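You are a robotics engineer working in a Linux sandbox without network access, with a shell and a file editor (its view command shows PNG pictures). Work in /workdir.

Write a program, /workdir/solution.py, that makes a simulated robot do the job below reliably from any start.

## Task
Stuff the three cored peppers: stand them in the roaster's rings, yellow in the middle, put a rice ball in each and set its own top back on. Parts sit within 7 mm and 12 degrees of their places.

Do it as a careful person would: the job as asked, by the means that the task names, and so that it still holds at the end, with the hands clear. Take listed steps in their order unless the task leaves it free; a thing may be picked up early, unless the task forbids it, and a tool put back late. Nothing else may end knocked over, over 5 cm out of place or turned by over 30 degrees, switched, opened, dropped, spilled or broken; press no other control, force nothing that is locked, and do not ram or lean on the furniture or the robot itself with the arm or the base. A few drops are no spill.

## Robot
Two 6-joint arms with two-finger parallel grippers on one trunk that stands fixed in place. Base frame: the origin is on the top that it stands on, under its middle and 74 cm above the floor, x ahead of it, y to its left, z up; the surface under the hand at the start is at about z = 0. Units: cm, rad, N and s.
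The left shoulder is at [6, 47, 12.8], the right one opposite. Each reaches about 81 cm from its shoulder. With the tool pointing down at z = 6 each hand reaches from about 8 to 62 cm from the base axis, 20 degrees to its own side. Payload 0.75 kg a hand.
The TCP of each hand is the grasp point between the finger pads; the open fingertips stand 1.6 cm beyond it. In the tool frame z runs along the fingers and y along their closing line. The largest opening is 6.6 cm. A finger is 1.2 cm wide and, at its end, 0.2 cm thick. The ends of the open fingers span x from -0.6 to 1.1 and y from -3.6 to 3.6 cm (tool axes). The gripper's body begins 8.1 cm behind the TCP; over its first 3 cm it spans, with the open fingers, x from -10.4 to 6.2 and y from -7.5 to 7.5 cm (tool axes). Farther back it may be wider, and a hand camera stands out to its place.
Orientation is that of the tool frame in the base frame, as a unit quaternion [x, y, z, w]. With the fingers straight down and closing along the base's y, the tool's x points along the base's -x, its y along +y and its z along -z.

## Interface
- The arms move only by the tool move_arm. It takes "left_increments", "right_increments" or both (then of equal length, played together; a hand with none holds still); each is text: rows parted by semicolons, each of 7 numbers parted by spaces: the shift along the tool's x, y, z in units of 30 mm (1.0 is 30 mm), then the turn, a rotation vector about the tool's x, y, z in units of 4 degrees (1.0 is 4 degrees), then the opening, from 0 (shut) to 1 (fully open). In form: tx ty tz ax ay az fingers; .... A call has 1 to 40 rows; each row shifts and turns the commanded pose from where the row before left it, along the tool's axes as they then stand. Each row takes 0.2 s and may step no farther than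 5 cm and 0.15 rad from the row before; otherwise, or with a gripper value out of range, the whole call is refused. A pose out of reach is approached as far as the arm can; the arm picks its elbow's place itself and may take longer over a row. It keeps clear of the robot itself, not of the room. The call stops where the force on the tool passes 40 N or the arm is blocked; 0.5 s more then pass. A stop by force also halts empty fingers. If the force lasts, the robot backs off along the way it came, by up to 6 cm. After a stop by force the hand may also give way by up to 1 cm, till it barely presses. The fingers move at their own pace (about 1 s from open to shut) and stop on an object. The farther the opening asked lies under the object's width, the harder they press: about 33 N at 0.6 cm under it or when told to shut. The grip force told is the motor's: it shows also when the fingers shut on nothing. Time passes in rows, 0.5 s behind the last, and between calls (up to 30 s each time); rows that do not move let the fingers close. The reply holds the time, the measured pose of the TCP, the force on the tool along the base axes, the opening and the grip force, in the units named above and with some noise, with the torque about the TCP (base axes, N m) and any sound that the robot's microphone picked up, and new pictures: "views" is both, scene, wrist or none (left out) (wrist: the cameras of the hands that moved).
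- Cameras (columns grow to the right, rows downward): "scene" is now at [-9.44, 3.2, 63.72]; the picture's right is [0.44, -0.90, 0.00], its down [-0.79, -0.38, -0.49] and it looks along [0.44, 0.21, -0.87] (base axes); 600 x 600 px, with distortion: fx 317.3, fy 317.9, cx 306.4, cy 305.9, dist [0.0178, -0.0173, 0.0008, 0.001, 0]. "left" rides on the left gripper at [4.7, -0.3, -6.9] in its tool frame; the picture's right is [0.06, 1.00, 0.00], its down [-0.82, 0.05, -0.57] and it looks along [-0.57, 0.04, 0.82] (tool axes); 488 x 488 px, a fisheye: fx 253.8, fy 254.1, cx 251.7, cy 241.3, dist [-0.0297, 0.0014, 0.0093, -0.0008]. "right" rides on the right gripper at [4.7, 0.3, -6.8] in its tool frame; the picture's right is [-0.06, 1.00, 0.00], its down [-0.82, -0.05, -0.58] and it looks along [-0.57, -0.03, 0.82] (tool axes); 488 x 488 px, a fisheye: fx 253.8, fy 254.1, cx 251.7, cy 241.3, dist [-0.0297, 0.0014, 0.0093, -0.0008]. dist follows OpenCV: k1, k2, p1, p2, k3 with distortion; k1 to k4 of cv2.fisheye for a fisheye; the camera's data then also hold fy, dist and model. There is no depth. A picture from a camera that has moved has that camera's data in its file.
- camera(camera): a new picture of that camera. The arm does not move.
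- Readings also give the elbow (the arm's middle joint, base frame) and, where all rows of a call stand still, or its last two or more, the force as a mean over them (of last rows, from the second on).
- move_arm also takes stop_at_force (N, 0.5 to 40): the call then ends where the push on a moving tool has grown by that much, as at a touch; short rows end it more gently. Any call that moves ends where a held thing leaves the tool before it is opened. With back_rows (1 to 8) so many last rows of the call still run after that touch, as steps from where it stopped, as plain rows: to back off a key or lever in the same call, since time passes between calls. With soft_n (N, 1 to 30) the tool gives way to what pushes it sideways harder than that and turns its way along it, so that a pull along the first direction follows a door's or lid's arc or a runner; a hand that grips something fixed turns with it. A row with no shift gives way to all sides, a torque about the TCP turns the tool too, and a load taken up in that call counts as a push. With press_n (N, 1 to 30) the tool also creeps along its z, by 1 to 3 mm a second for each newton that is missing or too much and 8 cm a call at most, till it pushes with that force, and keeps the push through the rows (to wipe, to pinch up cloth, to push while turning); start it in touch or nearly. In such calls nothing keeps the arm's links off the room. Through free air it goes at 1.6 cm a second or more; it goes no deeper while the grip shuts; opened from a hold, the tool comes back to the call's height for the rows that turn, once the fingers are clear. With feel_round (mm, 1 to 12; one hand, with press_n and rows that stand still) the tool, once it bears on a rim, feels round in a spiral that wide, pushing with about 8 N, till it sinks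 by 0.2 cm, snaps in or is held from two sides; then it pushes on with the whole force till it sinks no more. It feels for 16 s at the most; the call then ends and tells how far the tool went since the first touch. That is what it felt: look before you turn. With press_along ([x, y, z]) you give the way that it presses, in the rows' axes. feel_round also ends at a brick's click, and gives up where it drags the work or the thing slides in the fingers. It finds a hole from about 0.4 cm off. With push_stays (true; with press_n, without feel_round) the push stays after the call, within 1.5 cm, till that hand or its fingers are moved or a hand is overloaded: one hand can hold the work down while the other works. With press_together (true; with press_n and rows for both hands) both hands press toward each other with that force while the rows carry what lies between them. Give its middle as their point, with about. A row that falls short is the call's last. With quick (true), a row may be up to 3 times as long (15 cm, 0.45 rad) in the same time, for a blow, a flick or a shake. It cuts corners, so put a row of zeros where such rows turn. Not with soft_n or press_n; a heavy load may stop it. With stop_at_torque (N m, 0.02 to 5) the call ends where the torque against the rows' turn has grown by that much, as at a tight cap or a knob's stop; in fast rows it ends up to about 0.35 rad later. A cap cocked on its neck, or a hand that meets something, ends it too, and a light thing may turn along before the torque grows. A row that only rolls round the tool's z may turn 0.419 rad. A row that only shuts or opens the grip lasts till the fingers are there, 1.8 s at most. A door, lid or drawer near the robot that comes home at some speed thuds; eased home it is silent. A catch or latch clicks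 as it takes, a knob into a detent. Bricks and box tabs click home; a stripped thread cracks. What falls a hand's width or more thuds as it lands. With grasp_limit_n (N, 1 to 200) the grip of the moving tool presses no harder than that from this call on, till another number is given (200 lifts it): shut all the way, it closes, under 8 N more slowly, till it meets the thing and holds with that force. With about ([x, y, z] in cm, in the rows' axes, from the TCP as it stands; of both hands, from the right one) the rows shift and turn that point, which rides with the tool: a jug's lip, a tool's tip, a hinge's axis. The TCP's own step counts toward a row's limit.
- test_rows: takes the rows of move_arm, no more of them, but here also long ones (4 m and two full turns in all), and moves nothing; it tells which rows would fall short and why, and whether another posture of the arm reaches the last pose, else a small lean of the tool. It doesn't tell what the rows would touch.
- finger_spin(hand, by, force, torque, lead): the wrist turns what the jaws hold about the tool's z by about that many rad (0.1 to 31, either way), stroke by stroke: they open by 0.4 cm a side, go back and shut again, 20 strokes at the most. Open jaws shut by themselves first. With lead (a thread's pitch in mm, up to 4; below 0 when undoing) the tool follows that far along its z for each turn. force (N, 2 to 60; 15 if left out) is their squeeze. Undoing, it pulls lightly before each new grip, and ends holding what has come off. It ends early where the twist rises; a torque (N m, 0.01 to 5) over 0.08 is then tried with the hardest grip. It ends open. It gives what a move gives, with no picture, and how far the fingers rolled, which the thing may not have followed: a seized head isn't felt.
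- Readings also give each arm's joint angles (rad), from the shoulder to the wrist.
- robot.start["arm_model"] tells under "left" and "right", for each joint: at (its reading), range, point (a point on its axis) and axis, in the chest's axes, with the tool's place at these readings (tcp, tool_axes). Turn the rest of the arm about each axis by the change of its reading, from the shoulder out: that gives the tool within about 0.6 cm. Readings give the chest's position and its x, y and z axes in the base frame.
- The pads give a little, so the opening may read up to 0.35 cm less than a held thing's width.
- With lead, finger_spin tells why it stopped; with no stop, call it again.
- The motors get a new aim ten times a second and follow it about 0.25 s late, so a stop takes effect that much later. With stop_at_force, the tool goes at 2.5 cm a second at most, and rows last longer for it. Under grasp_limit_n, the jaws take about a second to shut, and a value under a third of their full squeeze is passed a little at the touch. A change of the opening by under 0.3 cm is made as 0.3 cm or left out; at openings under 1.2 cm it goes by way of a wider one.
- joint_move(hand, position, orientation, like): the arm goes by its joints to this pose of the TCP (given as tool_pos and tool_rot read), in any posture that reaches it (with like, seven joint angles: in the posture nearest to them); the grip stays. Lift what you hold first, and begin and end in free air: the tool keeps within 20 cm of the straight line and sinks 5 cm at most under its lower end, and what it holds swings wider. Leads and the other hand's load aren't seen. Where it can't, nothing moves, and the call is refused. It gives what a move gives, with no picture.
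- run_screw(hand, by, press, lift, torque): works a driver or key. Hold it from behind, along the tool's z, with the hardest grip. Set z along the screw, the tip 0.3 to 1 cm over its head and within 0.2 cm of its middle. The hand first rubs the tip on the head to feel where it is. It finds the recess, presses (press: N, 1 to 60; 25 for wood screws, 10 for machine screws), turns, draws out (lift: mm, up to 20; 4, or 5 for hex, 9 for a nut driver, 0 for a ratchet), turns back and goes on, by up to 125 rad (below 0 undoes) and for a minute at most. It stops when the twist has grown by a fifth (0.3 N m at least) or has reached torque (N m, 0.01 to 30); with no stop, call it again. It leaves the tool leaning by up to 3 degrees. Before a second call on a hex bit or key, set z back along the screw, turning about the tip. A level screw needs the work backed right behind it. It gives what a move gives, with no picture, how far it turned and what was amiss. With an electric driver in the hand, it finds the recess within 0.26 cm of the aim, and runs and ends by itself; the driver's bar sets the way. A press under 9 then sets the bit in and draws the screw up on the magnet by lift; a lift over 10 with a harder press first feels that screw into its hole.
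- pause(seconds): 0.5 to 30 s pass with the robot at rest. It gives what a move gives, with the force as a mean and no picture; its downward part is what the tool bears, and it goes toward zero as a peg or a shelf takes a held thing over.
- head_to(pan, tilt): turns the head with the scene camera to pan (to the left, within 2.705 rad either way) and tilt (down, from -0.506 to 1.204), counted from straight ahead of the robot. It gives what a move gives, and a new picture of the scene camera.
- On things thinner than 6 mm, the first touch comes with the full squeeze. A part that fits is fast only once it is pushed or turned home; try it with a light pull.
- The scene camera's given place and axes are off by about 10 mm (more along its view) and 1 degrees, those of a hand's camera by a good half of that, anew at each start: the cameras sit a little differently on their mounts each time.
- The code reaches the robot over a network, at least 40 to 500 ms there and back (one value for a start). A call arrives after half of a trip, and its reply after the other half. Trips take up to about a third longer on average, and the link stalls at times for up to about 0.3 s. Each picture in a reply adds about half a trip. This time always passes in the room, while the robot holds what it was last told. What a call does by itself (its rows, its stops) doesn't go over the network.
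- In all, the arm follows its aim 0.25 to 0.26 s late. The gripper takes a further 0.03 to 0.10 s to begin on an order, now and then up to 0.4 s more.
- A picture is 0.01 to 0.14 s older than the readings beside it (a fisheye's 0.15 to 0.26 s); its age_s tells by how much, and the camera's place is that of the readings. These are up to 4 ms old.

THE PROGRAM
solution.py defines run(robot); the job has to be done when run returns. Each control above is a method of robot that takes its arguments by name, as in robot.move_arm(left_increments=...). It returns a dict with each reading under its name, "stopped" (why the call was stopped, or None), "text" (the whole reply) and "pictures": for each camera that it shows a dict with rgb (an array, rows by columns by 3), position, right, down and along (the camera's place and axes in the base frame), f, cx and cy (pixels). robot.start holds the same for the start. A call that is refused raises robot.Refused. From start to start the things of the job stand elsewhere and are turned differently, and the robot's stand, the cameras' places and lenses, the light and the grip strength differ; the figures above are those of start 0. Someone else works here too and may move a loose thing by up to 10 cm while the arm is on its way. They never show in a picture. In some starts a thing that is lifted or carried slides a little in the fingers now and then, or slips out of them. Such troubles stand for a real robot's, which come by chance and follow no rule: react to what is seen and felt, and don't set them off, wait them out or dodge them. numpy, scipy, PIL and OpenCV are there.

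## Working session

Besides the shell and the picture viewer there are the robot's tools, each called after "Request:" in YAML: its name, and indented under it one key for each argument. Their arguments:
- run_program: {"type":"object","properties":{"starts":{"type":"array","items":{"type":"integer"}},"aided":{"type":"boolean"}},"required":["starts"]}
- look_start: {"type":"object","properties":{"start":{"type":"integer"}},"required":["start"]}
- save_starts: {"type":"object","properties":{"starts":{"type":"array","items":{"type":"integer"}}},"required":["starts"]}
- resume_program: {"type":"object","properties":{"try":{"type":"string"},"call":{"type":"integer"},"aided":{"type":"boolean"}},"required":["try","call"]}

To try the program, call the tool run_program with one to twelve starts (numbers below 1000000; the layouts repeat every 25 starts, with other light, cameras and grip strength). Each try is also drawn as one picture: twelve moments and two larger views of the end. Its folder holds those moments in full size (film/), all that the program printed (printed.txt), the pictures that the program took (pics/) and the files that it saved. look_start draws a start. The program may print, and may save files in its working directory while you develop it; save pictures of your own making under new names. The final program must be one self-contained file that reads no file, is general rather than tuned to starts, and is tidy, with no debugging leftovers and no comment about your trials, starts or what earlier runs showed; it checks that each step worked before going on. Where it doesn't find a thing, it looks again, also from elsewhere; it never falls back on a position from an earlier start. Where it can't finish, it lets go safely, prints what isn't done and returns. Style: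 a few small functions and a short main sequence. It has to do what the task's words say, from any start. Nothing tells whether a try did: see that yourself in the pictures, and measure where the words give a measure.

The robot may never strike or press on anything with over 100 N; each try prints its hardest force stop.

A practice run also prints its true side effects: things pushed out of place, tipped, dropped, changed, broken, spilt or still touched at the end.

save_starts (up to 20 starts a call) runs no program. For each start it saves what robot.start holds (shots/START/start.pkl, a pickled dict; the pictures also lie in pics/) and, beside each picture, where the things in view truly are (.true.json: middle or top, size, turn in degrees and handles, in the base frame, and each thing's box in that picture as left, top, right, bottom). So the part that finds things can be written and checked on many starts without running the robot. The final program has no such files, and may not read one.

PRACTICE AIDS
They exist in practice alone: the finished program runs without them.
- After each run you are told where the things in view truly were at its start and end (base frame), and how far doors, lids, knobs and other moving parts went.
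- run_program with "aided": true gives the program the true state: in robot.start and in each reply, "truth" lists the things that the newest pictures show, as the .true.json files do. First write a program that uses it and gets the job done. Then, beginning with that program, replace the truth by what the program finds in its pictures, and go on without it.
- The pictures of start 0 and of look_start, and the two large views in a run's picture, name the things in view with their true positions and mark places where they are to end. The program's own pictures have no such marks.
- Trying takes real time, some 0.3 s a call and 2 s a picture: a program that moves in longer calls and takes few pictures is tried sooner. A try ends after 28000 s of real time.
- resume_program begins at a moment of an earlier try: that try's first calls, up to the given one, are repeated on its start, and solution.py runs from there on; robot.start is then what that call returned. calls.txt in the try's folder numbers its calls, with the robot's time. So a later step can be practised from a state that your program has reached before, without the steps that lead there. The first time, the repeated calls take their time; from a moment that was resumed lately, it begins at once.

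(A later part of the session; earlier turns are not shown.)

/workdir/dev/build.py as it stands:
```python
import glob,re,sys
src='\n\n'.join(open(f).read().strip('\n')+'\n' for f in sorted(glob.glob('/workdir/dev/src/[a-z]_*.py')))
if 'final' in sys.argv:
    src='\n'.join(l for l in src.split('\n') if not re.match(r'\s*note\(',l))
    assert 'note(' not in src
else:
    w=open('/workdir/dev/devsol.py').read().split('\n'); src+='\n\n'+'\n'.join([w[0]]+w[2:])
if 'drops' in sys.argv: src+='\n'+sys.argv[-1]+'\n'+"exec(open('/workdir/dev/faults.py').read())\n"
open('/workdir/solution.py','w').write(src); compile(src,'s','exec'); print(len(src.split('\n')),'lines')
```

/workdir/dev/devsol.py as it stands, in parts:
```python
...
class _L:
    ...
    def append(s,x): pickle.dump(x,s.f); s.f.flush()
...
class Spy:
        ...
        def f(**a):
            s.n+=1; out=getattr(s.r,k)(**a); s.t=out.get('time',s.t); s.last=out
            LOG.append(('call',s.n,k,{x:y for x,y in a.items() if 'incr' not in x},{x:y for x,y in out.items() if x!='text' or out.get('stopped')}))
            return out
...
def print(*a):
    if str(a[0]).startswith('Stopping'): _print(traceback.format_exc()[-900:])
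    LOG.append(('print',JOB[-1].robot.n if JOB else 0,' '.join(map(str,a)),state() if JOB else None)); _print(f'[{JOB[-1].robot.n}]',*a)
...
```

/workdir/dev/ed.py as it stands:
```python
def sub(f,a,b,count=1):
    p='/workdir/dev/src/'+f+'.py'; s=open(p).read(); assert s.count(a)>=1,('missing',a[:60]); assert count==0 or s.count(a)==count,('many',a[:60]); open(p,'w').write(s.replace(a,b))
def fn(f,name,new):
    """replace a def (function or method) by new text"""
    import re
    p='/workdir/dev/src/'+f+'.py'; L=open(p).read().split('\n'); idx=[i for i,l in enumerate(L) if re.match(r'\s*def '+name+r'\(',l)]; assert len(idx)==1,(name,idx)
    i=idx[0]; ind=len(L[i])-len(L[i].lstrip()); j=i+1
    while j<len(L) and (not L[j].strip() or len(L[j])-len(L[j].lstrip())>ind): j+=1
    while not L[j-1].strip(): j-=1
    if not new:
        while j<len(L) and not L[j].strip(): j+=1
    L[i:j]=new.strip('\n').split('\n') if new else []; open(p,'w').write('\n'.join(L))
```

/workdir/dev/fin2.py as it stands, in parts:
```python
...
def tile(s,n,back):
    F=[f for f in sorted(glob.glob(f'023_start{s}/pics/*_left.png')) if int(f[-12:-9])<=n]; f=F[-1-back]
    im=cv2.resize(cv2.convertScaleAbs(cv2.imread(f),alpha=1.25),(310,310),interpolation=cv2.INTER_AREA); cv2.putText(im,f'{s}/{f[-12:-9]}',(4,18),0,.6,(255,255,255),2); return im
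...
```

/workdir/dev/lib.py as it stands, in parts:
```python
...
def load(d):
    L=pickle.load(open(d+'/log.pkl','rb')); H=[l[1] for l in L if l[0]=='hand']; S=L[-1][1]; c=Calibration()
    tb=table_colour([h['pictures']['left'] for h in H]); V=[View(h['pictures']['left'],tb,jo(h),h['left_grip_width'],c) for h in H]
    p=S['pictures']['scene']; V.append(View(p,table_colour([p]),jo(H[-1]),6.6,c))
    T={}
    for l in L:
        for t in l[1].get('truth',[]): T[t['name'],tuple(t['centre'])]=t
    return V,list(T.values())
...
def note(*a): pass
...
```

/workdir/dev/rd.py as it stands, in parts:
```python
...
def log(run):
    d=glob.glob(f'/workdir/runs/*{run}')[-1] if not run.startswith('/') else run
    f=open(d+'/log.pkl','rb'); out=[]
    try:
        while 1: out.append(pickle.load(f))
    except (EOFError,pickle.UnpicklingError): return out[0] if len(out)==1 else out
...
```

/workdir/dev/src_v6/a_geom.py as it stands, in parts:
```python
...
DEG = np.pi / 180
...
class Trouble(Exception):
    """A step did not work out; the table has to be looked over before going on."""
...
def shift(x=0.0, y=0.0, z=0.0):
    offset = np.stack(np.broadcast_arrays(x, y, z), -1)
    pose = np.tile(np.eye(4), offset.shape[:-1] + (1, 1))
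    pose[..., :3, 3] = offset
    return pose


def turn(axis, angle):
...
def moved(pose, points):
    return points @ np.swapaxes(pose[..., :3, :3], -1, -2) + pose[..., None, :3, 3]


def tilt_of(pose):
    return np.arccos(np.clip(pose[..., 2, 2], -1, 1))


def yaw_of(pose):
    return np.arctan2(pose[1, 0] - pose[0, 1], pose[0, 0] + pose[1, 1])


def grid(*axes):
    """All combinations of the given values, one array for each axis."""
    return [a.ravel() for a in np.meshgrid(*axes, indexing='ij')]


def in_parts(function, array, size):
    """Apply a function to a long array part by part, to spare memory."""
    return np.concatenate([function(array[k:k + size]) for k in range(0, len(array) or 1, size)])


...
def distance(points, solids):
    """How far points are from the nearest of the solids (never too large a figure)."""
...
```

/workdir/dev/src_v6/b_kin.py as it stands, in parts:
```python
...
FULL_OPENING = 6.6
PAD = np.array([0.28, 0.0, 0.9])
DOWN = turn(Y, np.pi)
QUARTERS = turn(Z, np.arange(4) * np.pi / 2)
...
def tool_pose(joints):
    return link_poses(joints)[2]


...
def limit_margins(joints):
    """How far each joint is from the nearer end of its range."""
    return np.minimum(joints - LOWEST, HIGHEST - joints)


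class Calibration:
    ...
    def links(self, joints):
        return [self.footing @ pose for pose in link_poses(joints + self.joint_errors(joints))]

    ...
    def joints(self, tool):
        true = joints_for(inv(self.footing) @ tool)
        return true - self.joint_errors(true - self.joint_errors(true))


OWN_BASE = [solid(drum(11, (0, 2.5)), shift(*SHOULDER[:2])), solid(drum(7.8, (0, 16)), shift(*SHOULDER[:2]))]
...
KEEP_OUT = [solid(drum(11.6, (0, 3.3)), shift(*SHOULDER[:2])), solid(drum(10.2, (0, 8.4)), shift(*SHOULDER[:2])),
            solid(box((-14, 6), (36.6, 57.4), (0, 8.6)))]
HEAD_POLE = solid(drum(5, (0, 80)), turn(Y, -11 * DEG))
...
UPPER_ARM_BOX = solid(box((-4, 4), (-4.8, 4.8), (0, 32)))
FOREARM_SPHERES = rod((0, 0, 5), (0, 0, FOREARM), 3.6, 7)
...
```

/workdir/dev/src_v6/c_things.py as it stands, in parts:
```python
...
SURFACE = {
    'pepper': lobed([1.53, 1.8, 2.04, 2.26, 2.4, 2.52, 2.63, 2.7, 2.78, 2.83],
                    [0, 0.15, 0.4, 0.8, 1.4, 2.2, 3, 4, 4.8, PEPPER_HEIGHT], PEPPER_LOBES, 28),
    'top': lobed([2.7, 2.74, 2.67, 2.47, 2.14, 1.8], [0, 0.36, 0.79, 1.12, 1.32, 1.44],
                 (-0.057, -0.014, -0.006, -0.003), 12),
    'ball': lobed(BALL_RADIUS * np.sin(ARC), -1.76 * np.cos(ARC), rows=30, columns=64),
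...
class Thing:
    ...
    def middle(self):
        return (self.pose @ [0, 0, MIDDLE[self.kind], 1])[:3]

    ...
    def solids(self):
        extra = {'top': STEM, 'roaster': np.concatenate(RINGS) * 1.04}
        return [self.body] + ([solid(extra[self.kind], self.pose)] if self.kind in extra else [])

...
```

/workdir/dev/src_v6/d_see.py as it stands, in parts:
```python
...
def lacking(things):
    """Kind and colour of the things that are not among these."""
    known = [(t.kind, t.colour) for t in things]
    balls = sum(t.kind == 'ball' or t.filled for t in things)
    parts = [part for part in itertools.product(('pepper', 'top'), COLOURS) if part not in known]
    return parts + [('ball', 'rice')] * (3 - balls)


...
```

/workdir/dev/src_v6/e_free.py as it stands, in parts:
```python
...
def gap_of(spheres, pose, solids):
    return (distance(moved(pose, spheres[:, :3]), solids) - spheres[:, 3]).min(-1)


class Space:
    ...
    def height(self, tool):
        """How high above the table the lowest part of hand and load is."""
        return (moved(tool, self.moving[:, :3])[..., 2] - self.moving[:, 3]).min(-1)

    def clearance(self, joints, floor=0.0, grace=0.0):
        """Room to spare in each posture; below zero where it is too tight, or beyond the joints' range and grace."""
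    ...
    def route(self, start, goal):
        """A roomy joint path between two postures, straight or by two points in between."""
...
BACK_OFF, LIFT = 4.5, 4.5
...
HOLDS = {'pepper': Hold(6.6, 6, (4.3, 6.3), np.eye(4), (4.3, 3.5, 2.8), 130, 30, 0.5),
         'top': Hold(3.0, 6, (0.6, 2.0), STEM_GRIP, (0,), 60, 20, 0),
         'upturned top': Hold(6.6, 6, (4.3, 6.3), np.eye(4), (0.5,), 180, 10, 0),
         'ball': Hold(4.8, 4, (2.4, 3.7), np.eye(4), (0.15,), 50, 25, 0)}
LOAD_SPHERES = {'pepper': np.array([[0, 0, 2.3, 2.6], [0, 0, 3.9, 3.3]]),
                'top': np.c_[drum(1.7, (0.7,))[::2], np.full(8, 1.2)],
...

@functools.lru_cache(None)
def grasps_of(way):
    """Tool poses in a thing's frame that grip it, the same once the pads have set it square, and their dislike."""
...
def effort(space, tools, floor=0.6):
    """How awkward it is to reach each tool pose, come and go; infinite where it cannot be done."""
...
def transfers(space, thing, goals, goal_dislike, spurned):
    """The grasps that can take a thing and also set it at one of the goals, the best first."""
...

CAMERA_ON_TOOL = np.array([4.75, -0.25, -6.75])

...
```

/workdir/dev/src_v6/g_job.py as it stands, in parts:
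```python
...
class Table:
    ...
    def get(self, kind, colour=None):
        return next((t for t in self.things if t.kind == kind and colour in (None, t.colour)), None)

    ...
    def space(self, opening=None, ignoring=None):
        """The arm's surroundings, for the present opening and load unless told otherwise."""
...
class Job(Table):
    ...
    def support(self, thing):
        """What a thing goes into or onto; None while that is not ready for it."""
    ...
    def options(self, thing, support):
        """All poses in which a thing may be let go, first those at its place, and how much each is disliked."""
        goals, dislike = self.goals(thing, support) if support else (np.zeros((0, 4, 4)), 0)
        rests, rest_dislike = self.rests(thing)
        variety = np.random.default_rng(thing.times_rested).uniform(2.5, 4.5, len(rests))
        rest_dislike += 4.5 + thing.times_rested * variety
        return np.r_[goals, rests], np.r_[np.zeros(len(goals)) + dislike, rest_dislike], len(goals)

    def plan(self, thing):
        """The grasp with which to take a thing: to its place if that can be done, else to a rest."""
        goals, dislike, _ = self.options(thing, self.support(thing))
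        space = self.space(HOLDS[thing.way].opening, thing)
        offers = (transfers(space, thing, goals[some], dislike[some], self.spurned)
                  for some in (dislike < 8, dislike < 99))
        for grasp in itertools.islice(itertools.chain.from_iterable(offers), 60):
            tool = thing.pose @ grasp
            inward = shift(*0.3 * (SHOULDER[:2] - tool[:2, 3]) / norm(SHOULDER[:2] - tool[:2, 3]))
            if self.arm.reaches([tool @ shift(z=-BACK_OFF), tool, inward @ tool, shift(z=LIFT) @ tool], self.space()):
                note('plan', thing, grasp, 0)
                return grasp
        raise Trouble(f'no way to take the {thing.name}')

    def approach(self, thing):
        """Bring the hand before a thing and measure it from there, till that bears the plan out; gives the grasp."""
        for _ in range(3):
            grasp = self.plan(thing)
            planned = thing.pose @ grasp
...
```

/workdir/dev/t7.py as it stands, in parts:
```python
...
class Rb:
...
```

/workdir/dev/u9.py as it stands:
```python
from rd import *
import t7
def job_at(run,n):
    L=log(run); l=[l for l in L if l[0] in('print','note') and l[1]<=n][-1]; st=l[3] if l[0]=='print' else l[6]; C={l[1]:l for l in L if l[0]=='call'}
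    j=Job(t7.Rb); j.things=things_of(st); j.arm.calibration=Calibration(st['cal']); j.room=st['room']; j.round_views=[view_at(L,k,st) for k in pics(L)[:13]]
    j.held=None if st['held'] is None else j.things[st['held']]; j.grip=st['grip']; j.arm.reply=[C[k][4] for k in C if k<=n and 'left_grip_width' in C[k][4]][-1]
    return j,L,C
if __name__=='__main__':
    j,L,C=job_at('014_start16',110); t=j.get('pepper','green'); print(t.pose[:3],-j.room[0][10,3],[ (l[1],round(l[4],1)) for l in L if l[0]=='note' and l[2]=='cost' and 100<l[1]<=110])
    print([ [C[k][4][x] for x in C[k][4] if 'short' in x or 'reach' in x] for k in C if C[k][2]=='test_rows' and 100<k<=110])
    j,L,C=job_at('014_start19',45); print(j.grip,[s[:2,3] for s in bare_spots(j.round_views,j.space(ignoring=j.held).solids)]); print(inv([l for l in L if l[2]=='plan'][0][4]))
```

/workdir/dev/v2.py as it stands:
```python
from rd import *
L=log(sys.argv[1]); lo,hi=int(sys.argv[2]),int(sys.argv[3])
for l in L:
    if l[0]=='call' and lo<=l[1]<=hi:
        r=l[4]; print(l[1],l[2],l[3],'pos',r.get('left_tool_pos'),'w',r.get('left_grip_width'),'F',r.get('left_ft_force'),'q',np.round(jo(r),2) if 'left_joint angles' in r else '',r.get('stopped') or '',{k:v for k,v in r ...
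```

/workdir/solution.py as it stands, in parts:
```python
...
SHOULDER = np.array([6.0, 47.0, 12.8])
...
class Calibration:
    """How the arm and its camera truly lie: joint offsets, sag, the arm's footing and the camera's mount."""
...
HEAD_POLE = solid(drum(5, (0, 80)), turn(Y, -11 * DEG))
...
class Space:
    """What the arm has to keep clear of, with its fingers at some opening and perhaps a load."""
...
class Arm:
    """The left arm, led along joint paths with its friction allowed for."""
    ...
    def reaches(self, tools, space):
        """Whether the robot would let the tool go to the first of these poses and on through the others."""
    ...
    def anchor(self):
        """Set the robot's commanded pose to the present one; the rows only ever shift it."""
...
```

```bash
cd /workdir/dev; export OMP_NUM_THREADS=1 OPENBLAS_NUM_THREADS=1; cat > a1.py <<'EOF'
from u9 import *
import lib
lib.note=lambda *a:0
for run,n in (('026_start91',111),('026_start91',239),('026_start91',490),('021_start66',125)):
    j,L,C=job_at(run,n); t=j.get('pepper','green'); print(run,n,'pose',t.pose[:3,3],round(yaw_of(t.pose)/DEG),round(tilt_of(t.pose)/DEG,1),'wall',j.room[0][:,3].min().round(2),'cal',j.arm.calibration.values[:6]/DEG)
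    print('  tests',[(k,str([(x,C[k][4][x]) for x in C[k][4] if 'short' in x or 'reach' in x])[:150]) for k in C if C[k][2]=='test_rows' and n-8<k<=n][-2:], sum(C[k][2]=='test_rows' and n-30<k<=n for k in C))
    sp=j.space(6.6,t); G,SQ,D=grasps_of('pepper'); T=t.pose@G; c=sp.calibration
    e=in_parts(lambda p:effort(sp,p,0),T,3000); print('  finite',np.isfinite(e).sum(),'of',len(e))
    ok=(limit_margins(c.joints(T)).min(-1)>0)&(sp.height(T)>.2); T2=T[ok]; q=c.joints(np.stack([T2,T2@shift(z=-BACK_OFF),shift(z=LIFT)@T2])); up,fo,to=c.links(q)
    parts=dict(lim=limit_margins(q).min(-1)*10,fore=gap_of(FOREARM_SPHERES,fo,sp.tall)-1,wall=gap_of(sp.moving,to,sp.tall),base=gap_of(sp.moving,to,OWN_BASE),rest=gap_of(sp.moving,to,sp.solids[len(sp.tall):-2]),upper=gap_of(sp.hand,inv(up)@to,[UPPER_ARM_BOX]),keep=gap_of(sp.hand,tool_pose(q),KEEP_OUT))
    M=np.min(list(parts.values()),(0,1)); 
    for k in np.argsort(-M)[:4]: print(f'   {M[k]:.2f} tilt {180-tilt_of(T2[k])/DEG:.0f} dis {D[ok][k]:.1f}',{a:float(round(b[:,k].min(),1)) for a,b in parts.items()},q[0,k])
    print('  count by gap',[(g,int((M>g).sum())) for g in (.3,0,-.2,-.4,-.6)])
    goals,dis,_=j.options(t,j.support(t)); offers=list(itertools.islice(transfers(sp,t,goals,dis,[]),60)); R=[]
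    for g in offers:
        try: j.space().route(j.arm.joints,c.joints(t.pose@g@shift(z=-BACK_OFF))); R.append(1)
        except Trouble: R.append(0)
    print('  offers',len(offers),'routes',sum(R))
EOF
python a1.py
```

```text
026_start91 111 pose [ 8.05 61.98 -0.37] 23 0.4 wall -69.4 cal [-0.38 -0.02 -0.6   1.57  0.22 -1.56]
  tests [(110, '[(\'left hand would fall short\', "row 16 (row 16: the arm would meet the robot\'s body; short by 1.2 cm and 0.0 rad; another posture of the arm reaches '), (111, '[(\'left hand would fall short\', "row 16, 17 (row 16: the arm would meet the robot\'s body; short by 1.1 cm and 0.0 rad; another posture of the arm reac')] 16
  finite 8 of 55852
   0.25 tilt 26 dis 5.0 {'lim': 3.8, 'fore': 1.6, 'wall': 0.4, 'base': 1.4, 'rest': 4.0, 'upper': 4.4, 'keep': 0.2} [-0.95 -0.26  2.62 -0.39  1.13 -1.8 ]
   0.20 tilt 24 dis 4.1 {'lim': 3.9, 'fore': 1.3, 'wall': 0.2, 'base': 1.4, 'rest': 4.5, 'upper': 4.5, 'keep': 0.5} [-0.99 -0.29  2.61 -0.36  1.15 -1.86]
   0.20 tilt 24 dis 5.6 {'lim': 3.7, 'fore': 1.5, 'wall': 0.3, 'base': 1.1, 'rest': 4.2, 'upper': 4.0, 'keep': 0.2} [-0.99 -0.28  2.63 -0.37  1.11 -1.85]
   0.15 tilt 17 dis 2.9 {'lim': 3.7, 'fore': 1.3, 'wall': 0.2, 'base': 0.3, 'rest': 4.6, 'upper': 3.4, 'keep': 0.3} [-1.11 -0.37  2.63 -0.28  1.09 -2.04]
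  count by gap [(0.3, 0), (0, 8), (-0.2, 21), (-0.4, 36), (-0.6, 74)]
  offers 8 routes 8
026_start91 239 pose [ 8.05 61.98 -0.37] 23 0.4 wall -69.4 cal [-0.38 -0.02 -0.6   1.57  0.22 -1.56]
  tests [(238, '[(\'left hand would fall short\', "row 16, 17 (row 16: the arm would meet the robot\'s body; short by 1.5 cm and 0.0 rad; another posture of the arm reac'), (239, '[(\'left hand would fall short\', "row 16, 17 (row 16: the arm would meet the robot\'s body; short by 1.3 cm and 0.0 rad; another posture of the arm reac')] 16
  finite 8 of 55852
   0.25 tilt 26 dis 5.0 {'lim': 3.8, 'fore': 1.6, 'wall': 0.4, 'base': 1.4, 'rest': 4.0, 'upper': 4.4, 'keep': 0.2} [-0.95 -0.26  2.62 -0.39  1.13 -1.8 ]
   0.20 tilt 24 dis 4.1 {'lim': 3.9, 'fore': 1.3, 'wall': 0.2, 'base': 1.4, 'rest': 4.5, 'upper': 4.5, 'keep': 0.5} [-0.99 -0.29  2.61 -0.36  1.15 -1.86]
   0.20 tilt 24 dis 5.6 {'lim': 3.7, 'fore': 1.5, 'wall': 0.3, 'base': 1.1, 'rest': 4.1, 'upper': 4.0, 'keep': 0.2} [-0.99 -0.28  2.63 -0.37  1.11 -1.85]
   0.15 tilt 17 dis 2.9 {'lim': 3.7, 'fore': 1.3, 'wall': 0.2, 'base': 0.3, 'rest': 4.5, 'upper': 3.4, 'keep': 0.3} [-1.11 -0.37  2.63 -0.28  1.09 -2.04]
  count by gap [(0.3, 0), (0, 8), (-0.2, 21), (-0.4, 36), (-0.6, 74)]
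  offers 8 routes 8
026_start91 490 pose [12.23 22.35  7.63] 107 0.6 wall -69.4 cal [-0.38 -0.02 -0.6   1.57  0.22 -1.56]
  tests [] 4
  finite 21949 of 55852
   6.49 tilt 12 dis 3.4 {'lim': 6.7, 'fore': 13.6, 'wall': 15.9, 'base': 7.3, 'rest': 6.5, 'upper': 13.1, 'keep': 9.6} [ 1.32 -0.43  2.33 -0.03  1.04  1.26]
   6.44 tilt 13 dis 2.8 {'lim': 6.4, 'fore': 12.9, 'wall': 13.2, 'base': 6.9, 'rest': 6.5, 'upper': 12.4, 'keep': 9.3} [ 1.37 -0.45  2.36 -0.06  1.02 -1.45]
   6.42 tilt 15 dis 3.8 {'lim': 6.5, 'fore': 13.5, 'wall': 15.3, 'base': 7.7, 'rest': 6.4, 'upper': 12.9, 'keep': 9.6} [ 1.46 -0.43  2.35 -0.23  1.05  2.15]
   6.40 tilt 13 dis 2.6 {'lim': 6.4, 'fore': 13.0, 'wall': 13.1, 'base': 6.9, 'rest': 6.4, 'upper': 12.4, 'keep': 9.3} [ 1.38 -0.44  2.36 -0.09  1.01 -1.42]
  count by gap [(0.3, 21671), (0, 22861), (-0.2, 23498), (-0.4, 24138), (-0.6, 24710)]
  offers 60 routes 60
021_start66 125 pose [ 8.38 61.98 -0.25] 22 0.6 wall -69.2 cal [ 0.17  0.08 -0.54  1.67  0.28 -1.16]
  tests [(118, "[('every row is in reach', '')]")] 5
  finite 9 of 55852
   0.33 tilt 31 dis 5.4 {'lim': 4.0, 'fore': 2.2, 'wall': 1.0, 'base': 1.0, 'rest': 4.4, 'upper': 4.3, 'keep': 0.3} [-0.86 -0.23  2.6  -0.43  1.2  -1.53]
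   0.32 tilt 26 dis 4.7 {'lim': 3.6, 'fore': 2.9, 'wall': 0.9, 'base': 0.6, 'rest': 3.7, 'upper': 3.7, 'keep': 0.3} [-0.91 -0.3   2.64 -0.42  1.12 -1.81]
   0.28 tilt 16 dis 3.4 {'lim': 3.7, 'fore': 1.7, 'wall': 0.4, 'base': 0.7, 'rest': 5.0, 'upper': 3.7, 'keep': 0.3} [-1.09 -0.4   2.63 -0.28  1.1  -1.98]
   0.17 tilt 26 dis 5.3 {'lim': 3.8, 'fore': 2.1, 'wall': 0.7, 'base': 1.4, 'rest': 4.4, 'upper': 4.2, 'keep': 0.2} [-0.93 -0.29  2.62 -0.39  1.15 -1.7 ]
  count by gap [(0.3, 2), (0, 9), (-0.2, 20), (-0.4, 48), (-0.6, 89)]
  offers 9 routes 9[736 MB]
```

```bash
cd /workdir/dev; export OMP_NUM_THREADS=1 OPENBLAS_NUM_THREADS=1; cat > /tmp/e.py <<'EOF'
import sys; sys.path.insert(0,'/workdir/dev')
from ed import *
s=open('/workdir/dev/src/e_free.py').read()
a=s.index("@functools.lru_cache(None)"); b=s.index("CAMERA_ON_TOOL =")
s=s[:a]+'''def grasps_from(way, settings):
    """The usable grasps among these settings (height, around, pitch, lean, back), from all four sides."""
    hold = HOLDS[way]
    height, around, pitch, lean, back = (settings * [1, DEG, DEG, DEG, 1]).T
    wrist, fingers = shift(z=height) @ turn(Z, around) @ turn(Y, pitch), DOWN @ shift(*-PAD) @ shift(z=-back)
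    leaning = wrist @ turn(X, lean) @ fingers
    square = leaning if way == 'ball' else wrist @ fingers
    dislike = 7 * abs(lean) + 0.9 * abs(hold.heights[0] - height) + 2 * back + 0.5 * (lean != 0)
    if hold.opening == FULL_OPENING:
        dislike += abs(np.sin(2 * around)) ** 0.5 * (0.8 + 2 * abs(np.sin(pitch)))
    if way == 'pepper':
        across, between = in_parts(span_between_fingers, leaning, 1000).T
        shallower = in_parts(span_between_fingers, leaning @ shift(z=-0.7), 1000)[:, 1]
        leaning = leaning @ shift(y=across)
        insecure = (shallower < np.maximum(between - 0.3, 4.7)) | (between < 4.9)
        dislike[insecure | (between > FULL_OPENING - 0.5)] = np.inf
    usable = np.isfinite(dislike)
    leaning, square = ((hold.axis @ QUARTERS[:, None] @ p[usable]).reshape(-1, 4, 4) for p in (leaning, square))
    dislike = np.tile(dislike[usable], 4) + 2 * abs(square[:, 1, 1]) * (way == 'top')
    return Grasps(np.tile(settings[usable], (4, 1)), leaning, square, dislike)


def setting_bounds(hold):
    return ((hold.heights[-1], 0, -hold.pitch, -hold.lean, 0),
            (1.07 * hold.heights[0], 90, hold.pitch, hold.lean, hold.back))


@functools.lru_cache(None)
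def usual_grasps(way):
    hold = HOLDS[way]
    regular = np.stack(grid(hold.heights, range(0, 90, 15), range(-hold.pitch, hold.pitch + 1, 10), (0,), (0,)), 1)
    scattered = np.random.default_rng(0).uniform(*setting_bounds(hold), (15000 if way == 'pepper' else 800, 5))
    return grasps_from(way, np.r_[regular, scattered])


def effort(space, tools, floor=0.6, squeeze=0.0):
    """How awkward it is to reach each tool pose, come and go; infinite where more than squeeze of room is lacking."""
    cost = np.full(tools.shape[:-2], np.inf)
    usable = limit_margins(space.calibration.joints(tools)).min(-1) > 0
    usable[usable] = space.height(tools[usable]) > floor + 0.2
    tools = tools[usable]
    joints = space.calibration.joints(np.stack([tools, tools @ shift(z=-BACK_OFF), shift(z=LIFT) @ tools]))
    gap = space.clearance(joints, floor).min(0)
    margin = limit_margins(joints).min((0, 2))
    awkward = (((np.pi - tilt_of(tools)) / 0.7) ** 2 + 4 * np.exp(-gap / 0.45) + np.exp(-margin.clip(0) / 0.15)
               + 0.05 * joints[0, :, 5] ** 2)
    cost[usable] = np.where((gap > -squeeze) & (abs(joints - joints[0]).max((0, 2)) < 0.7), awkward, np.inf)
    return cost


def taking_effort(space, thing, grasps, squeeze=0.0):
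    floor = np.clip(moved(thing.pose, SURFACE[thing.kind])[:, 2].min(), 0, 1)
    return in_parts(lambda part: effort(space, part, floor, squeeze), thing.pose @ grasps.tools, 3000)


def grasps_for(space, thing):
    """Grasps for a thing where it is, and their cost; in a tight spot, they are refined from the roomiest ones."""
    grasps, rng = usual_grasps(thing.way), np.random.default_rng(thing.tries)
    cost = taking_effort(space, thing, grasps)
    if np.isfinite(cost).sum() < 0.002 * len(cost):
        for spread in (1, 1, 0.6, 0.4):
            best = np.argsort(taking_effort(space, thing, grasps, 1.5) + 0.2 * grasps.dislike)[:40]
            jitter = rng.normal(size=(40, len(best), 5)) * spread * [0.2, 6, 6, 4, 0.15]
            settings = (grasps.settings[best] + jitter).reshape(-1, 5)
            settings[:, 1] %= 90
            grasps = grasps_from(thing.way, np.clip(settings, *setting_bounds(HOLDS[thing.way])))
        cost = taking_effort(space, thing, grasps)
    return grasps, cost + grasps.dislike


def transfers(space, grasps, cost, goals, goal_dislike):
    """The grasps that can take a thing and also set it at one of the goals, the best first."""
    order, ranked = np.argsort(cost)[:min(np.isfinite(cost).sum(), 1500)], []
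    for first in range(0, len(order), 10):
        batch = order[first:first + 10]
        total = cost[batch] + (effort(space, goals @ grasps.square[batch, None]) + goal_dislike).min(1)
        ranked = sorted([*ranked, *zip(total, batch)])
        to_beat = cost[order[first + 10]] if first + 10 < len(order) else np.inf
        while ranked and ranked[0][0] < to_beat:
            note('cost', None, ranked[0][0])
            yield grasps.tools[ranked.pop(0)[1]]


'''+s[b:]
s=s.replace("LOAD_SPHERES = {","""# Tool poses in a thing's frame that grip it, the same once the pads have set it square, and how much each is disliked.
Grasps = collections.namedtuple('Grasps', 'settings tools square dislike')
LOAD_SPHERES = {""")
open('/workdir/dev/src/e_free.py','w').write(s)
sub('g_job',"""        offers = (transfers(space, thing, goals[some], dislike[some], self.spurned)
                  for some in (dislike < 8, dislike < 99))
""","""        grasps, cost = grasps_for(space, thing)
        for tool in self.spurned:
            cost += 2 * np.exp(-norm((thing.pose @ grasps.tools - tool)[:, :3] * [1, 1, 1, 0.2], axis=(1, 2)) ** 2 / 0.5)
        offers = (transfers(space, grasps, cost, goals[some], dislike[some]) for some in (dislike < 8, dislike < 99))
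""")
EOF
python /tmp/e.py; cat > a2.py <<'EOF'
from u9 import *
import lib
lib.note=lambda *a:0
out=[]
for run,n in (('026_start91',111),('021_start66',125)):
    j,L,C=job_at(run,n); t=j.get('pepper','green'); sp=j.space(6.6,t); c=sp.calibration
    t0=time.time(); g,cost=grasps_for(sp,t); print(run,'feasible',np.isfinite(cost).sum(),'of',len(cost),f'{time.time()-t0:.1f}s')
    ok=np.argsort(cost)[:np.isfinite(cost).sum()]; T2=t.pose@g.tools[ok]; q=c.joints(np.stack([T2,T2@shift(z=-BACK_OFF),shift(z=LIFT)@T2])); up,fo,to=c.links(q)
    parts=dict(fore=gap_of(FOREARM_SPHERES,fo,sp.tall)-1,wall=gap_of(sp.moving,to,sp.tall),base=gap_of(sp.moving,to,OWN_BASE),keep=gap_of(sp.hand,tool_pose(q),KEEP_OUT))
    M=np.min(list(parts.values()),(0,1))
    for k in [0,1,2,*np.argsort(-M)[:3]]:
        d=[(distance(moved(tool_pose(q[0,k]),sp.hand[:,:3]),[s])-sp.hand[:,3]) for s in KEEP_OUT]; i=np.unravel_index(np.argmin(d),np.shape(d))
        print(f'   {M[k]:.2f} cost {cost[ok[k]]:.1f} set',g.settings[ok[k]],{a:float(round(b[:,k].min(),1)) for a,b in parts.items()},int(i[0]),sp.hand[i[1],:3])
    if not out: out=[j.arm.calibration.values,j.room,t.pose,T2,parts['keep'][0],parts['wall'].min(0)]
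pickle.dump(out,open('/workdir/dev/tight.pkl','wb'))
EOF
python a2.py; python v2.py 026_start91 100 104 | cut -c1-120
```

```text
026_start91 feasible 874 of 4568 2.9s
   0.51 cost 5.5 set [  4.23   0.54   7.54 -22.29   0.1 ] {'fore': 2.3, 'wall': 0.6, 'base': 0.6, 'keep': 0.5} 2 [-1.74 -5.52 -2.6 ]
   0.44 cost 5.6 set [  4.31   1.79   7.83 -22.5    0.  ] {'fore': 2.1, 'wall': 0.6, 'base': 0.8, 'keep': 0.4} 2 [-1.74 -5.52 -2.6 ]
   0.37 cost 5.7 set [  4.24   0.26   7.42 -21.64   0.  ] {'fore': 2.4, 'wall': 0.7, 'base': 0.4, 'keep': 0.4} 2 [-1.74 -5.52 -2.6 ]
   0.69 cost 5.9 set [  4.19  87.69   8.82 -26.23   0.1 ] {'fore': 2.6, 'wall': 0.7, 'base': 0.7, 'keep': 0.7} 2 [-1.74 -5.52 -2.6 ]
   0.67 cost 6.7 set [  3.93  86.37   9.75 -30.     0.03] {'fore': 2.6, 'wall': 0.7, 'base': 1.0, 'keep': 0.7} 2 [-1.74 -5.52 -2.6 ]
   0.66 cost 7.6 set [  3.66  86.02   8.6  -28.04   0.5 ] {'fore': 2.6, 'wall': 0.7, 'base': 0.7, 'keep': 0.8} 2 [-1.74 -5.52 -2.6 ]
021_start66 feasible 938 of 4732 2.7s
   0.57 cost 5.1 set [  4.41   1.74   9.36 -20.88   0.  ] {'fore': 2.5, 'wall': 0.6, 'base': 0.6, 'keep': 0.6} 2 [-1.74 -5.52 -2.6 ]
   0.56 cost 5.3 set [  4.42   1.24  10.53 -21.81   0.  ] {'fore': 2.9, 'wall': 0.8, 'base': 0.6, 'keep': 0.6} 2 [-1.74 -5.52 -2.6 ]
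   0.59 cost 5.3 set [  4.18  89.68   9.79 -23.29   0.  ] {'fore': 2.6, 'wall': 0.6, 'base': 0.6, 'keep': 0.6} 2 [-1.74 -5.52 -2.6 ]
   0.78 cost 7.7 set [  3.59  85.67  11.92 -29.87   0.41] {'fore': 3.2, 'wall': 0.9, 'base': 0.8, 'keep': 0.8} 2 [-1.74 -5.52 -2.6 ]
   0.76 cost 6.6 set [  3.89  86.66  11.42 -28.34   0.15] {'fore': 3.0, 'wall': 0.8, 'base': 0.8, 'keep': 0.8} 2 [-1.74 -5.52 -2.6 ]
   0.76 cost 7.5 set [  3.7   85.25  12.12 -30.     0.33] {'fore': 3.3, 'wall': 0.9, 'base': 0.8, 'keep': 0.8} 2 [-1.74 -5.52 -2.6 ]
100 test_rows {} pos None w None F None q   {'left hand would fall short': "row 16, 17 (row 16: the arm would meet the r
101 test_rows {} pos None w None F None q   {'left hand would fall short': "row 16, 17 (row 16: the arm would meet the r
102 test_rows {} pos None w None F None q   {'left hand would fall short': "row 16 (row 16: the arm would meet the robot
103 test_rows {} pos None w None F None q   {'left hand would fall short': "row 16, 17 (row 16: the arm would meet the r
104 test_rows {} pos None w None F None q   {'left hand would fall short': "row 16, 17 (row 16: the arm would meet the r[397 MB]
```

```bash
cd /workdir/dev; python v2.py 026_start91 92 96 | cut -c1-110; python - <<'EOF'
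import glob,re
src='\n\n'.join(open(f).read() for f in sorted(glob.glob('/workdir/dev/src/[a-z]_*.py')))
src+='''
def note(*a): pass
def run(robot):
    import pickle
    cal,room,pose,T,keep,wall=pickle.load(open('/workdir/dev/tight.pkl','rb'))
    arm=Arm(robot); arm.calibration=Calibration(cal); arm.anchor(); sp=Space(arm.calibration,room+[HEAD_POLE],[],6.6)
    out=[]
    for k in list(range(40))+list(range(40,len(T),9)):
        tool=T[k]; inward=shift(*0.3*(SHOULDER[:2]-tool[:2,3])/norm(SHOULDER[:2]-tool[:2,3]))
        out.append((k,arm.reaches([tool@shift(z=-BACK_OFF),tool],sp),arm.reaches([tool@shift(z=-BACK_OFF),tool,inward@tool,shift(z=LIFT)@tool],sp)))
    out=np.array(out,int); pickle.dump(out,open('oracle.pkl','wb')); K=keep[out[:,0]]
    print('first 40',''.join(str(a+b) for _,a,b in out[:40]))
    for lo in np.arange(0,1.2,.15):
        m=(K>=lo)&(K<lo+.15); print(round(lo,2),m.sum(),out[m,1].sum(),out[m,2].sum())
'''
open('/workdir/solution.py','w').write(src)
EOF
grep -n " move_arm\| test_rows" ../runs/026_start91/calls.txt | sed -n 88,95p
```

```text
92 move_arm {'views': 'wrist'} pos [23.81, 21.93, 9.88] w 6.6 F [0.4, -0.9, -1.9] q [ 0.96 -0.08  2.11 -0.    
93 move_arm {} pos [26.43, 20.95, 11.4] w 6.6 F [-3.4, 3.9, -1.5] q [ 0.92  0.18  1.76 -0.03  1.51  1.5 ]  
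94 move_arm {'views': 'wrist'} pos [26.45, 20.93, 11.42] w 6.6 F [-3.0, 2.8, -2.2] q [ 0.92  0.18  1.76 -0.03 
95 move_arm {} pos [26.47, 20.91, 11.44] w 6.6 F [-2.1, 3.1, -1.1] q [ 0.92  0.18  1.76 -0.03  1.51  1.5 ]  
96 test_rows {} pos None w None F None q   {'left hand would fall short': "row 16, 17 (row 16: the arm would m
91:91 299.7 s move_arm
92:92 300.9 s move_arm
93:93 308.1 s move_arm
94:94 309.2 s move_arm
95:95 311.1 s move_arm
96:96 312.4 s test_rows
97:97 312.7 s test_rows
98:98 313.0 s test_rows
```

Request:
resume_program:
  try: "026_start91"
  call: 95

```text
start 91: the program ran to its end; ended at 392 s after 267 calls; force stops 0; side effects: none; picture: runs/027_start91/film.png
truly, at the start (base frame, cm): pepper roaster middle [15.6, 19.6, 1.6], turned 16.0 degrees; cored red pepper middle [40.1, 30.9, 2.8], turned -74.0 degrees; rice ball middle [20.5, -0.5, 2.3], turned -80.0 degrees; red pepper top middle [16.4, 56.9, 2.5], turned 74.0 degrees; cored yellow pepper middle [35.9, 16.6, 2.8], turned 161.0 degrees; rice ball middle [27.2, 1.7, 2.3], turned -10.0 degrees; yellow pepper top middle [22.2, 44.4, 3.0], turned 129.0 degrees; cored green pepper middle [8.0, 62.2, 2.8], turned -156.0 degrees; rice ball middle [34.3, 2.0, 2.3], turned 60.0 degrees; green pepper top middle [41.1, 54.7, 3.0], turned 86.0 degrees; oblong plate middle [27.3, 1.2, 0.6], turned -80.0 degrees; green pepper wedge middle [32.4, -15.6, 2.3], turned 110.0 degrees; red pepper wedge middle [25.0, -15.8, 2.3], turned -110.0 degrees; bamboo chopping board middle [31.9, 50.7, 0.5], turned -94.0 degrees; yellow pepper wedge middle [39.9, -15.8, 2.3], turned -65.0 degrees; small white chopping board middle [32.3, -19.6, 0.5], turned -90.0 degrees
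truly, at the end (base frame, cm): pepper roaster middle [15.6, 19.6, 1.6], turned 16.0 degrees; cored red pepper middle [23.6, 21.9, 3.2], turned -74.0 degrees; rice ball middle [20.5, -0.5, 2.3], turned -80.0 degrees; red pepper top middle [16.4, 56.9, 2.5], turned 74.0 degrees; cored yellow pepper middle [15.7, 19.4, 3.2], turned 106.0 degrees; rice ball middle [27.2, 1.7, 2.3], turned -10.0 degrees; yellow pepper top middle [22.2, 44.4, 3.0], turned 129.0 degrees; cored green pepper middle [8.0, 62.2, 2.8], turned -156.0 degrees; rice ball middle [34.3, 2.0, 2.3], turned 60.0 degrees; green pepper top middle [41.1, 54.7, 3.0], turned 86.0 degrees; oblong plate middle [27.3, 1.2, 0.6], turned -80.0 degrees; freezer caddy middle [30.8, -42.1, 1.1], turned -90.0 degrees; orange pepper wedge middle [32.3, -23.6, 2.3], turned 70.0 degrees; green pepper wedge middle [24.7, -23.4, 2.3], turned -75.0 degrees; mixed pepper tub middle [38.3, -60.6, 2.7], turned -90.0 degrees; green pepper wedge middle [40.1, -23.2, 2.3], turned -120.0 degrees
first 40 2222222222212222222222221222222222221212
0.0 4 0 0
0.15 15 8 5
0.3 41 37 29
0.45 39 39 39
0.6 23 23 23
0.75 10 10 10
0.9 1 1 1
1.05 0 0 0
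```

```bash
cd /workdir/dev; export OMP_NUM_THREADS=1 OPENBLAS_NUM_THREADS=1; cat > /tmp/e.py <<'EOF'
import sys; sys.path.insert(0,'/workdir/dev')
from ed import *
sub('b_kin',"(36.6, 57.4), (0, 8.6)","(36.3, 57.7), (0, 8.6)")
fn('g_job','plan','''
    def plan(self, thing):
        """The grasp with which to take a thing: to its place if that can be done, else to a rest."""
        goals, dislike, _ = self.options(thing, self.support(thing))
        space = self.space(HOLDS[thing.way].opening, thing)
        grasps, cost = grasps_for(space, thing)
        for tool in self.spurned:
            differences = (thing.pose @ grasps.tools - tool)[:, :3] * [1, 1, 1, 0.2]
            cost += 2 * np.exp(-norm(differences, axis=(1, 2)) ** 2 / 0.5)
        offers = (transfers(space, grasps, cost, goals[some], dislike[some]) for some in (dislike < 8, dislike < 99))
        for grasp in itertools.chain.from_iterable(itertools.islice(offer, 40) for offer in offers):
            tool = thing.pose @ grasp
            inward = shift(*0.3 * (SHOULDER[:2] - tool[:2, 3]) / norm(SHOULDER[:2] - tool[:2, 3]))
            if self.arm.reaches([tool @ shift(z=-BACK_OFF), tool, inward @ tool, shift(z=LIFT) @ tool], self.space()):
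                note('plan', thing, grasp, 0)
                return grasp
        raise Trouble(f'no way to take the {thing.name}')
''')
sub('e_free',"note('cost', None, ranked[0][0])\n            ","")
sub('e_free',"""        cost = taking_effort(space, thing, grasps)
    return grasps, cost + grasps.dislike""","""        cost = taking_effort(space, thing, grasps, np.clip(0.1 * (thing.tries - 2), 0, 0.3))
    return grasps, cost + grasps.dislike""")
EOF
python /tmp/e.py; python build.py
cat > a3.py <<'EOF'
# planner on displaced parts, from the state after the round of real runs
from u9 import *
import lib,gc
lib.note=lambda *a:0
runs=[f'020_start{s}' for s in range(50,60)]+[f'021_start{s}' for s in range(60,70)]+[f'022_start{s}' for s in range(70,75)]
for run in runs[int(sys.argv[1])::2]:
    L=log(run); n=[l[1] for l in L if l[0]=='note' and l[2]=='plan'][0]; del L; j,L,C=job_at(run,n); del L,C; j.arm.reply=t7.Rb.start; rng=np.random.default_rng(1); msg=''; bad=0; tot=0
    for t in [t for t in j.things if t.kind in('pepper','top')]:
        home=t.pose
        for k in range(4):
            for _ in range(50):
                a=rng.uniform(0,6.3); t.pose=shift(*(k>0)*rng.uniform(4,10)*np.array([np.cos(a),np.sin(a)]))@home
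                if k==0 or (t.middle[0]>0 and distance(moved(t.pose,SURFACE[t.kind][::5]),j.space(6.6,t).solids).min()>1.0): break
            else: continue
            t.tries=1; g,cost=grasps_for(j.space(HOLDS[t.way].opening,t),t); f=int(np.isfinite(cost).sum()); tot+=1
            if len(cost)<len(usual_grasps(t.way).dislike) and len(cost)!=len(usual_grasps(t.way).dislike) or g is not usual_grasps(t.way):
                if not f: t.tries=5; f=-int(np.isfinite(grasps_for(j.space(HOLDS[t.way].opening,t),t)[1]).sum())
                msg+=f' {t.colour[0]}{t.kind[0]}{"*" if k==0 else ""}({t.middle[0]:.0f},{t.middle[1]:.0f}):{f}'
        t.pose=home
    print(run[-2:],tot,f'wall {-j.room[0][:,3].min():.0f}',msg,flush=True); del j; gc.collect()
EOF
(timeout 560 python a3.py 0 > a3a.out 2>&1 &  timeout 560 python a3.py 1 > a3b.out 2>&1; wait); cat a3a.out a3b.out
```

```text
1839 lines
50 24 wall 59 
52 24 wall 60 
54 24 wall 60 
56 24 wall 60 
58 24 wall 65 
60 24 wall 65 
62 24 wall 75 
64 24 wall 65 
66 24 wall 69  gp*(8,62):859 gp(5,65):-380 gp(2,64):259
68 24 wall 60 
70 24 wall 60 
72 24 wall 60 
74 24 wall 60 
51 24 wall 59 
53 24 wall 64  gp*(15,58):1178
55 24 wall 60 
57 24 wall 64 
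59 24 wall 60 
61 24 wall 60 
63 24 wall 60 
65 24 wall 65 
67 24 wall 60 
69 24 wall 66 
71 24 wall 60 
73 24 wall 59 
```

```bash
cd /workdir/runs; for s in 96 99; do ls 025_start$s/pics | grep scene.png | tr '\n' ' '; echo; done; python - <<'EOF'
import glob,cv2,numpy as np
def tile(s,n,back):
    F=[f for f in sorted(glob.glob(f'025_start{s}/pics/*_left.png')) if int(f[-12:-9])<=n]; f=F[-1-back]
    im=cv2.resize(cv2.convertScaleAbs(cv2.imread(f),alpha=1.25),(300,300),interpolation=cv2.INTER_AREA); cv2.putText(im,f'{s}/{f[-12:-9]}',(4,18),0,.6,(255,255,255),2); return im
S={s:[int(f[-13:-10]) for f in sorted(glob.glob(f'025_start{s}/pics/*_scene.png'))][2:] for s in (96,99)}
T=[tile(96,S[96][0],b) for b in (8,7,6,5,4)]+[tile(96,S[96][-1],b) for b in (6,5,4)]+[tile(99,S[99][0],b) for b in (6,5)]
cv2.imwrite('/workdir/dev/t.png',np.vstack([np.hstack(T[i:i+5]) for i in (0,5)]))
EOF
```

```text
000_scene.png 038_scene.png 158_scene.png 
000_scene.png 038_scene.png 248_scene.png 
```

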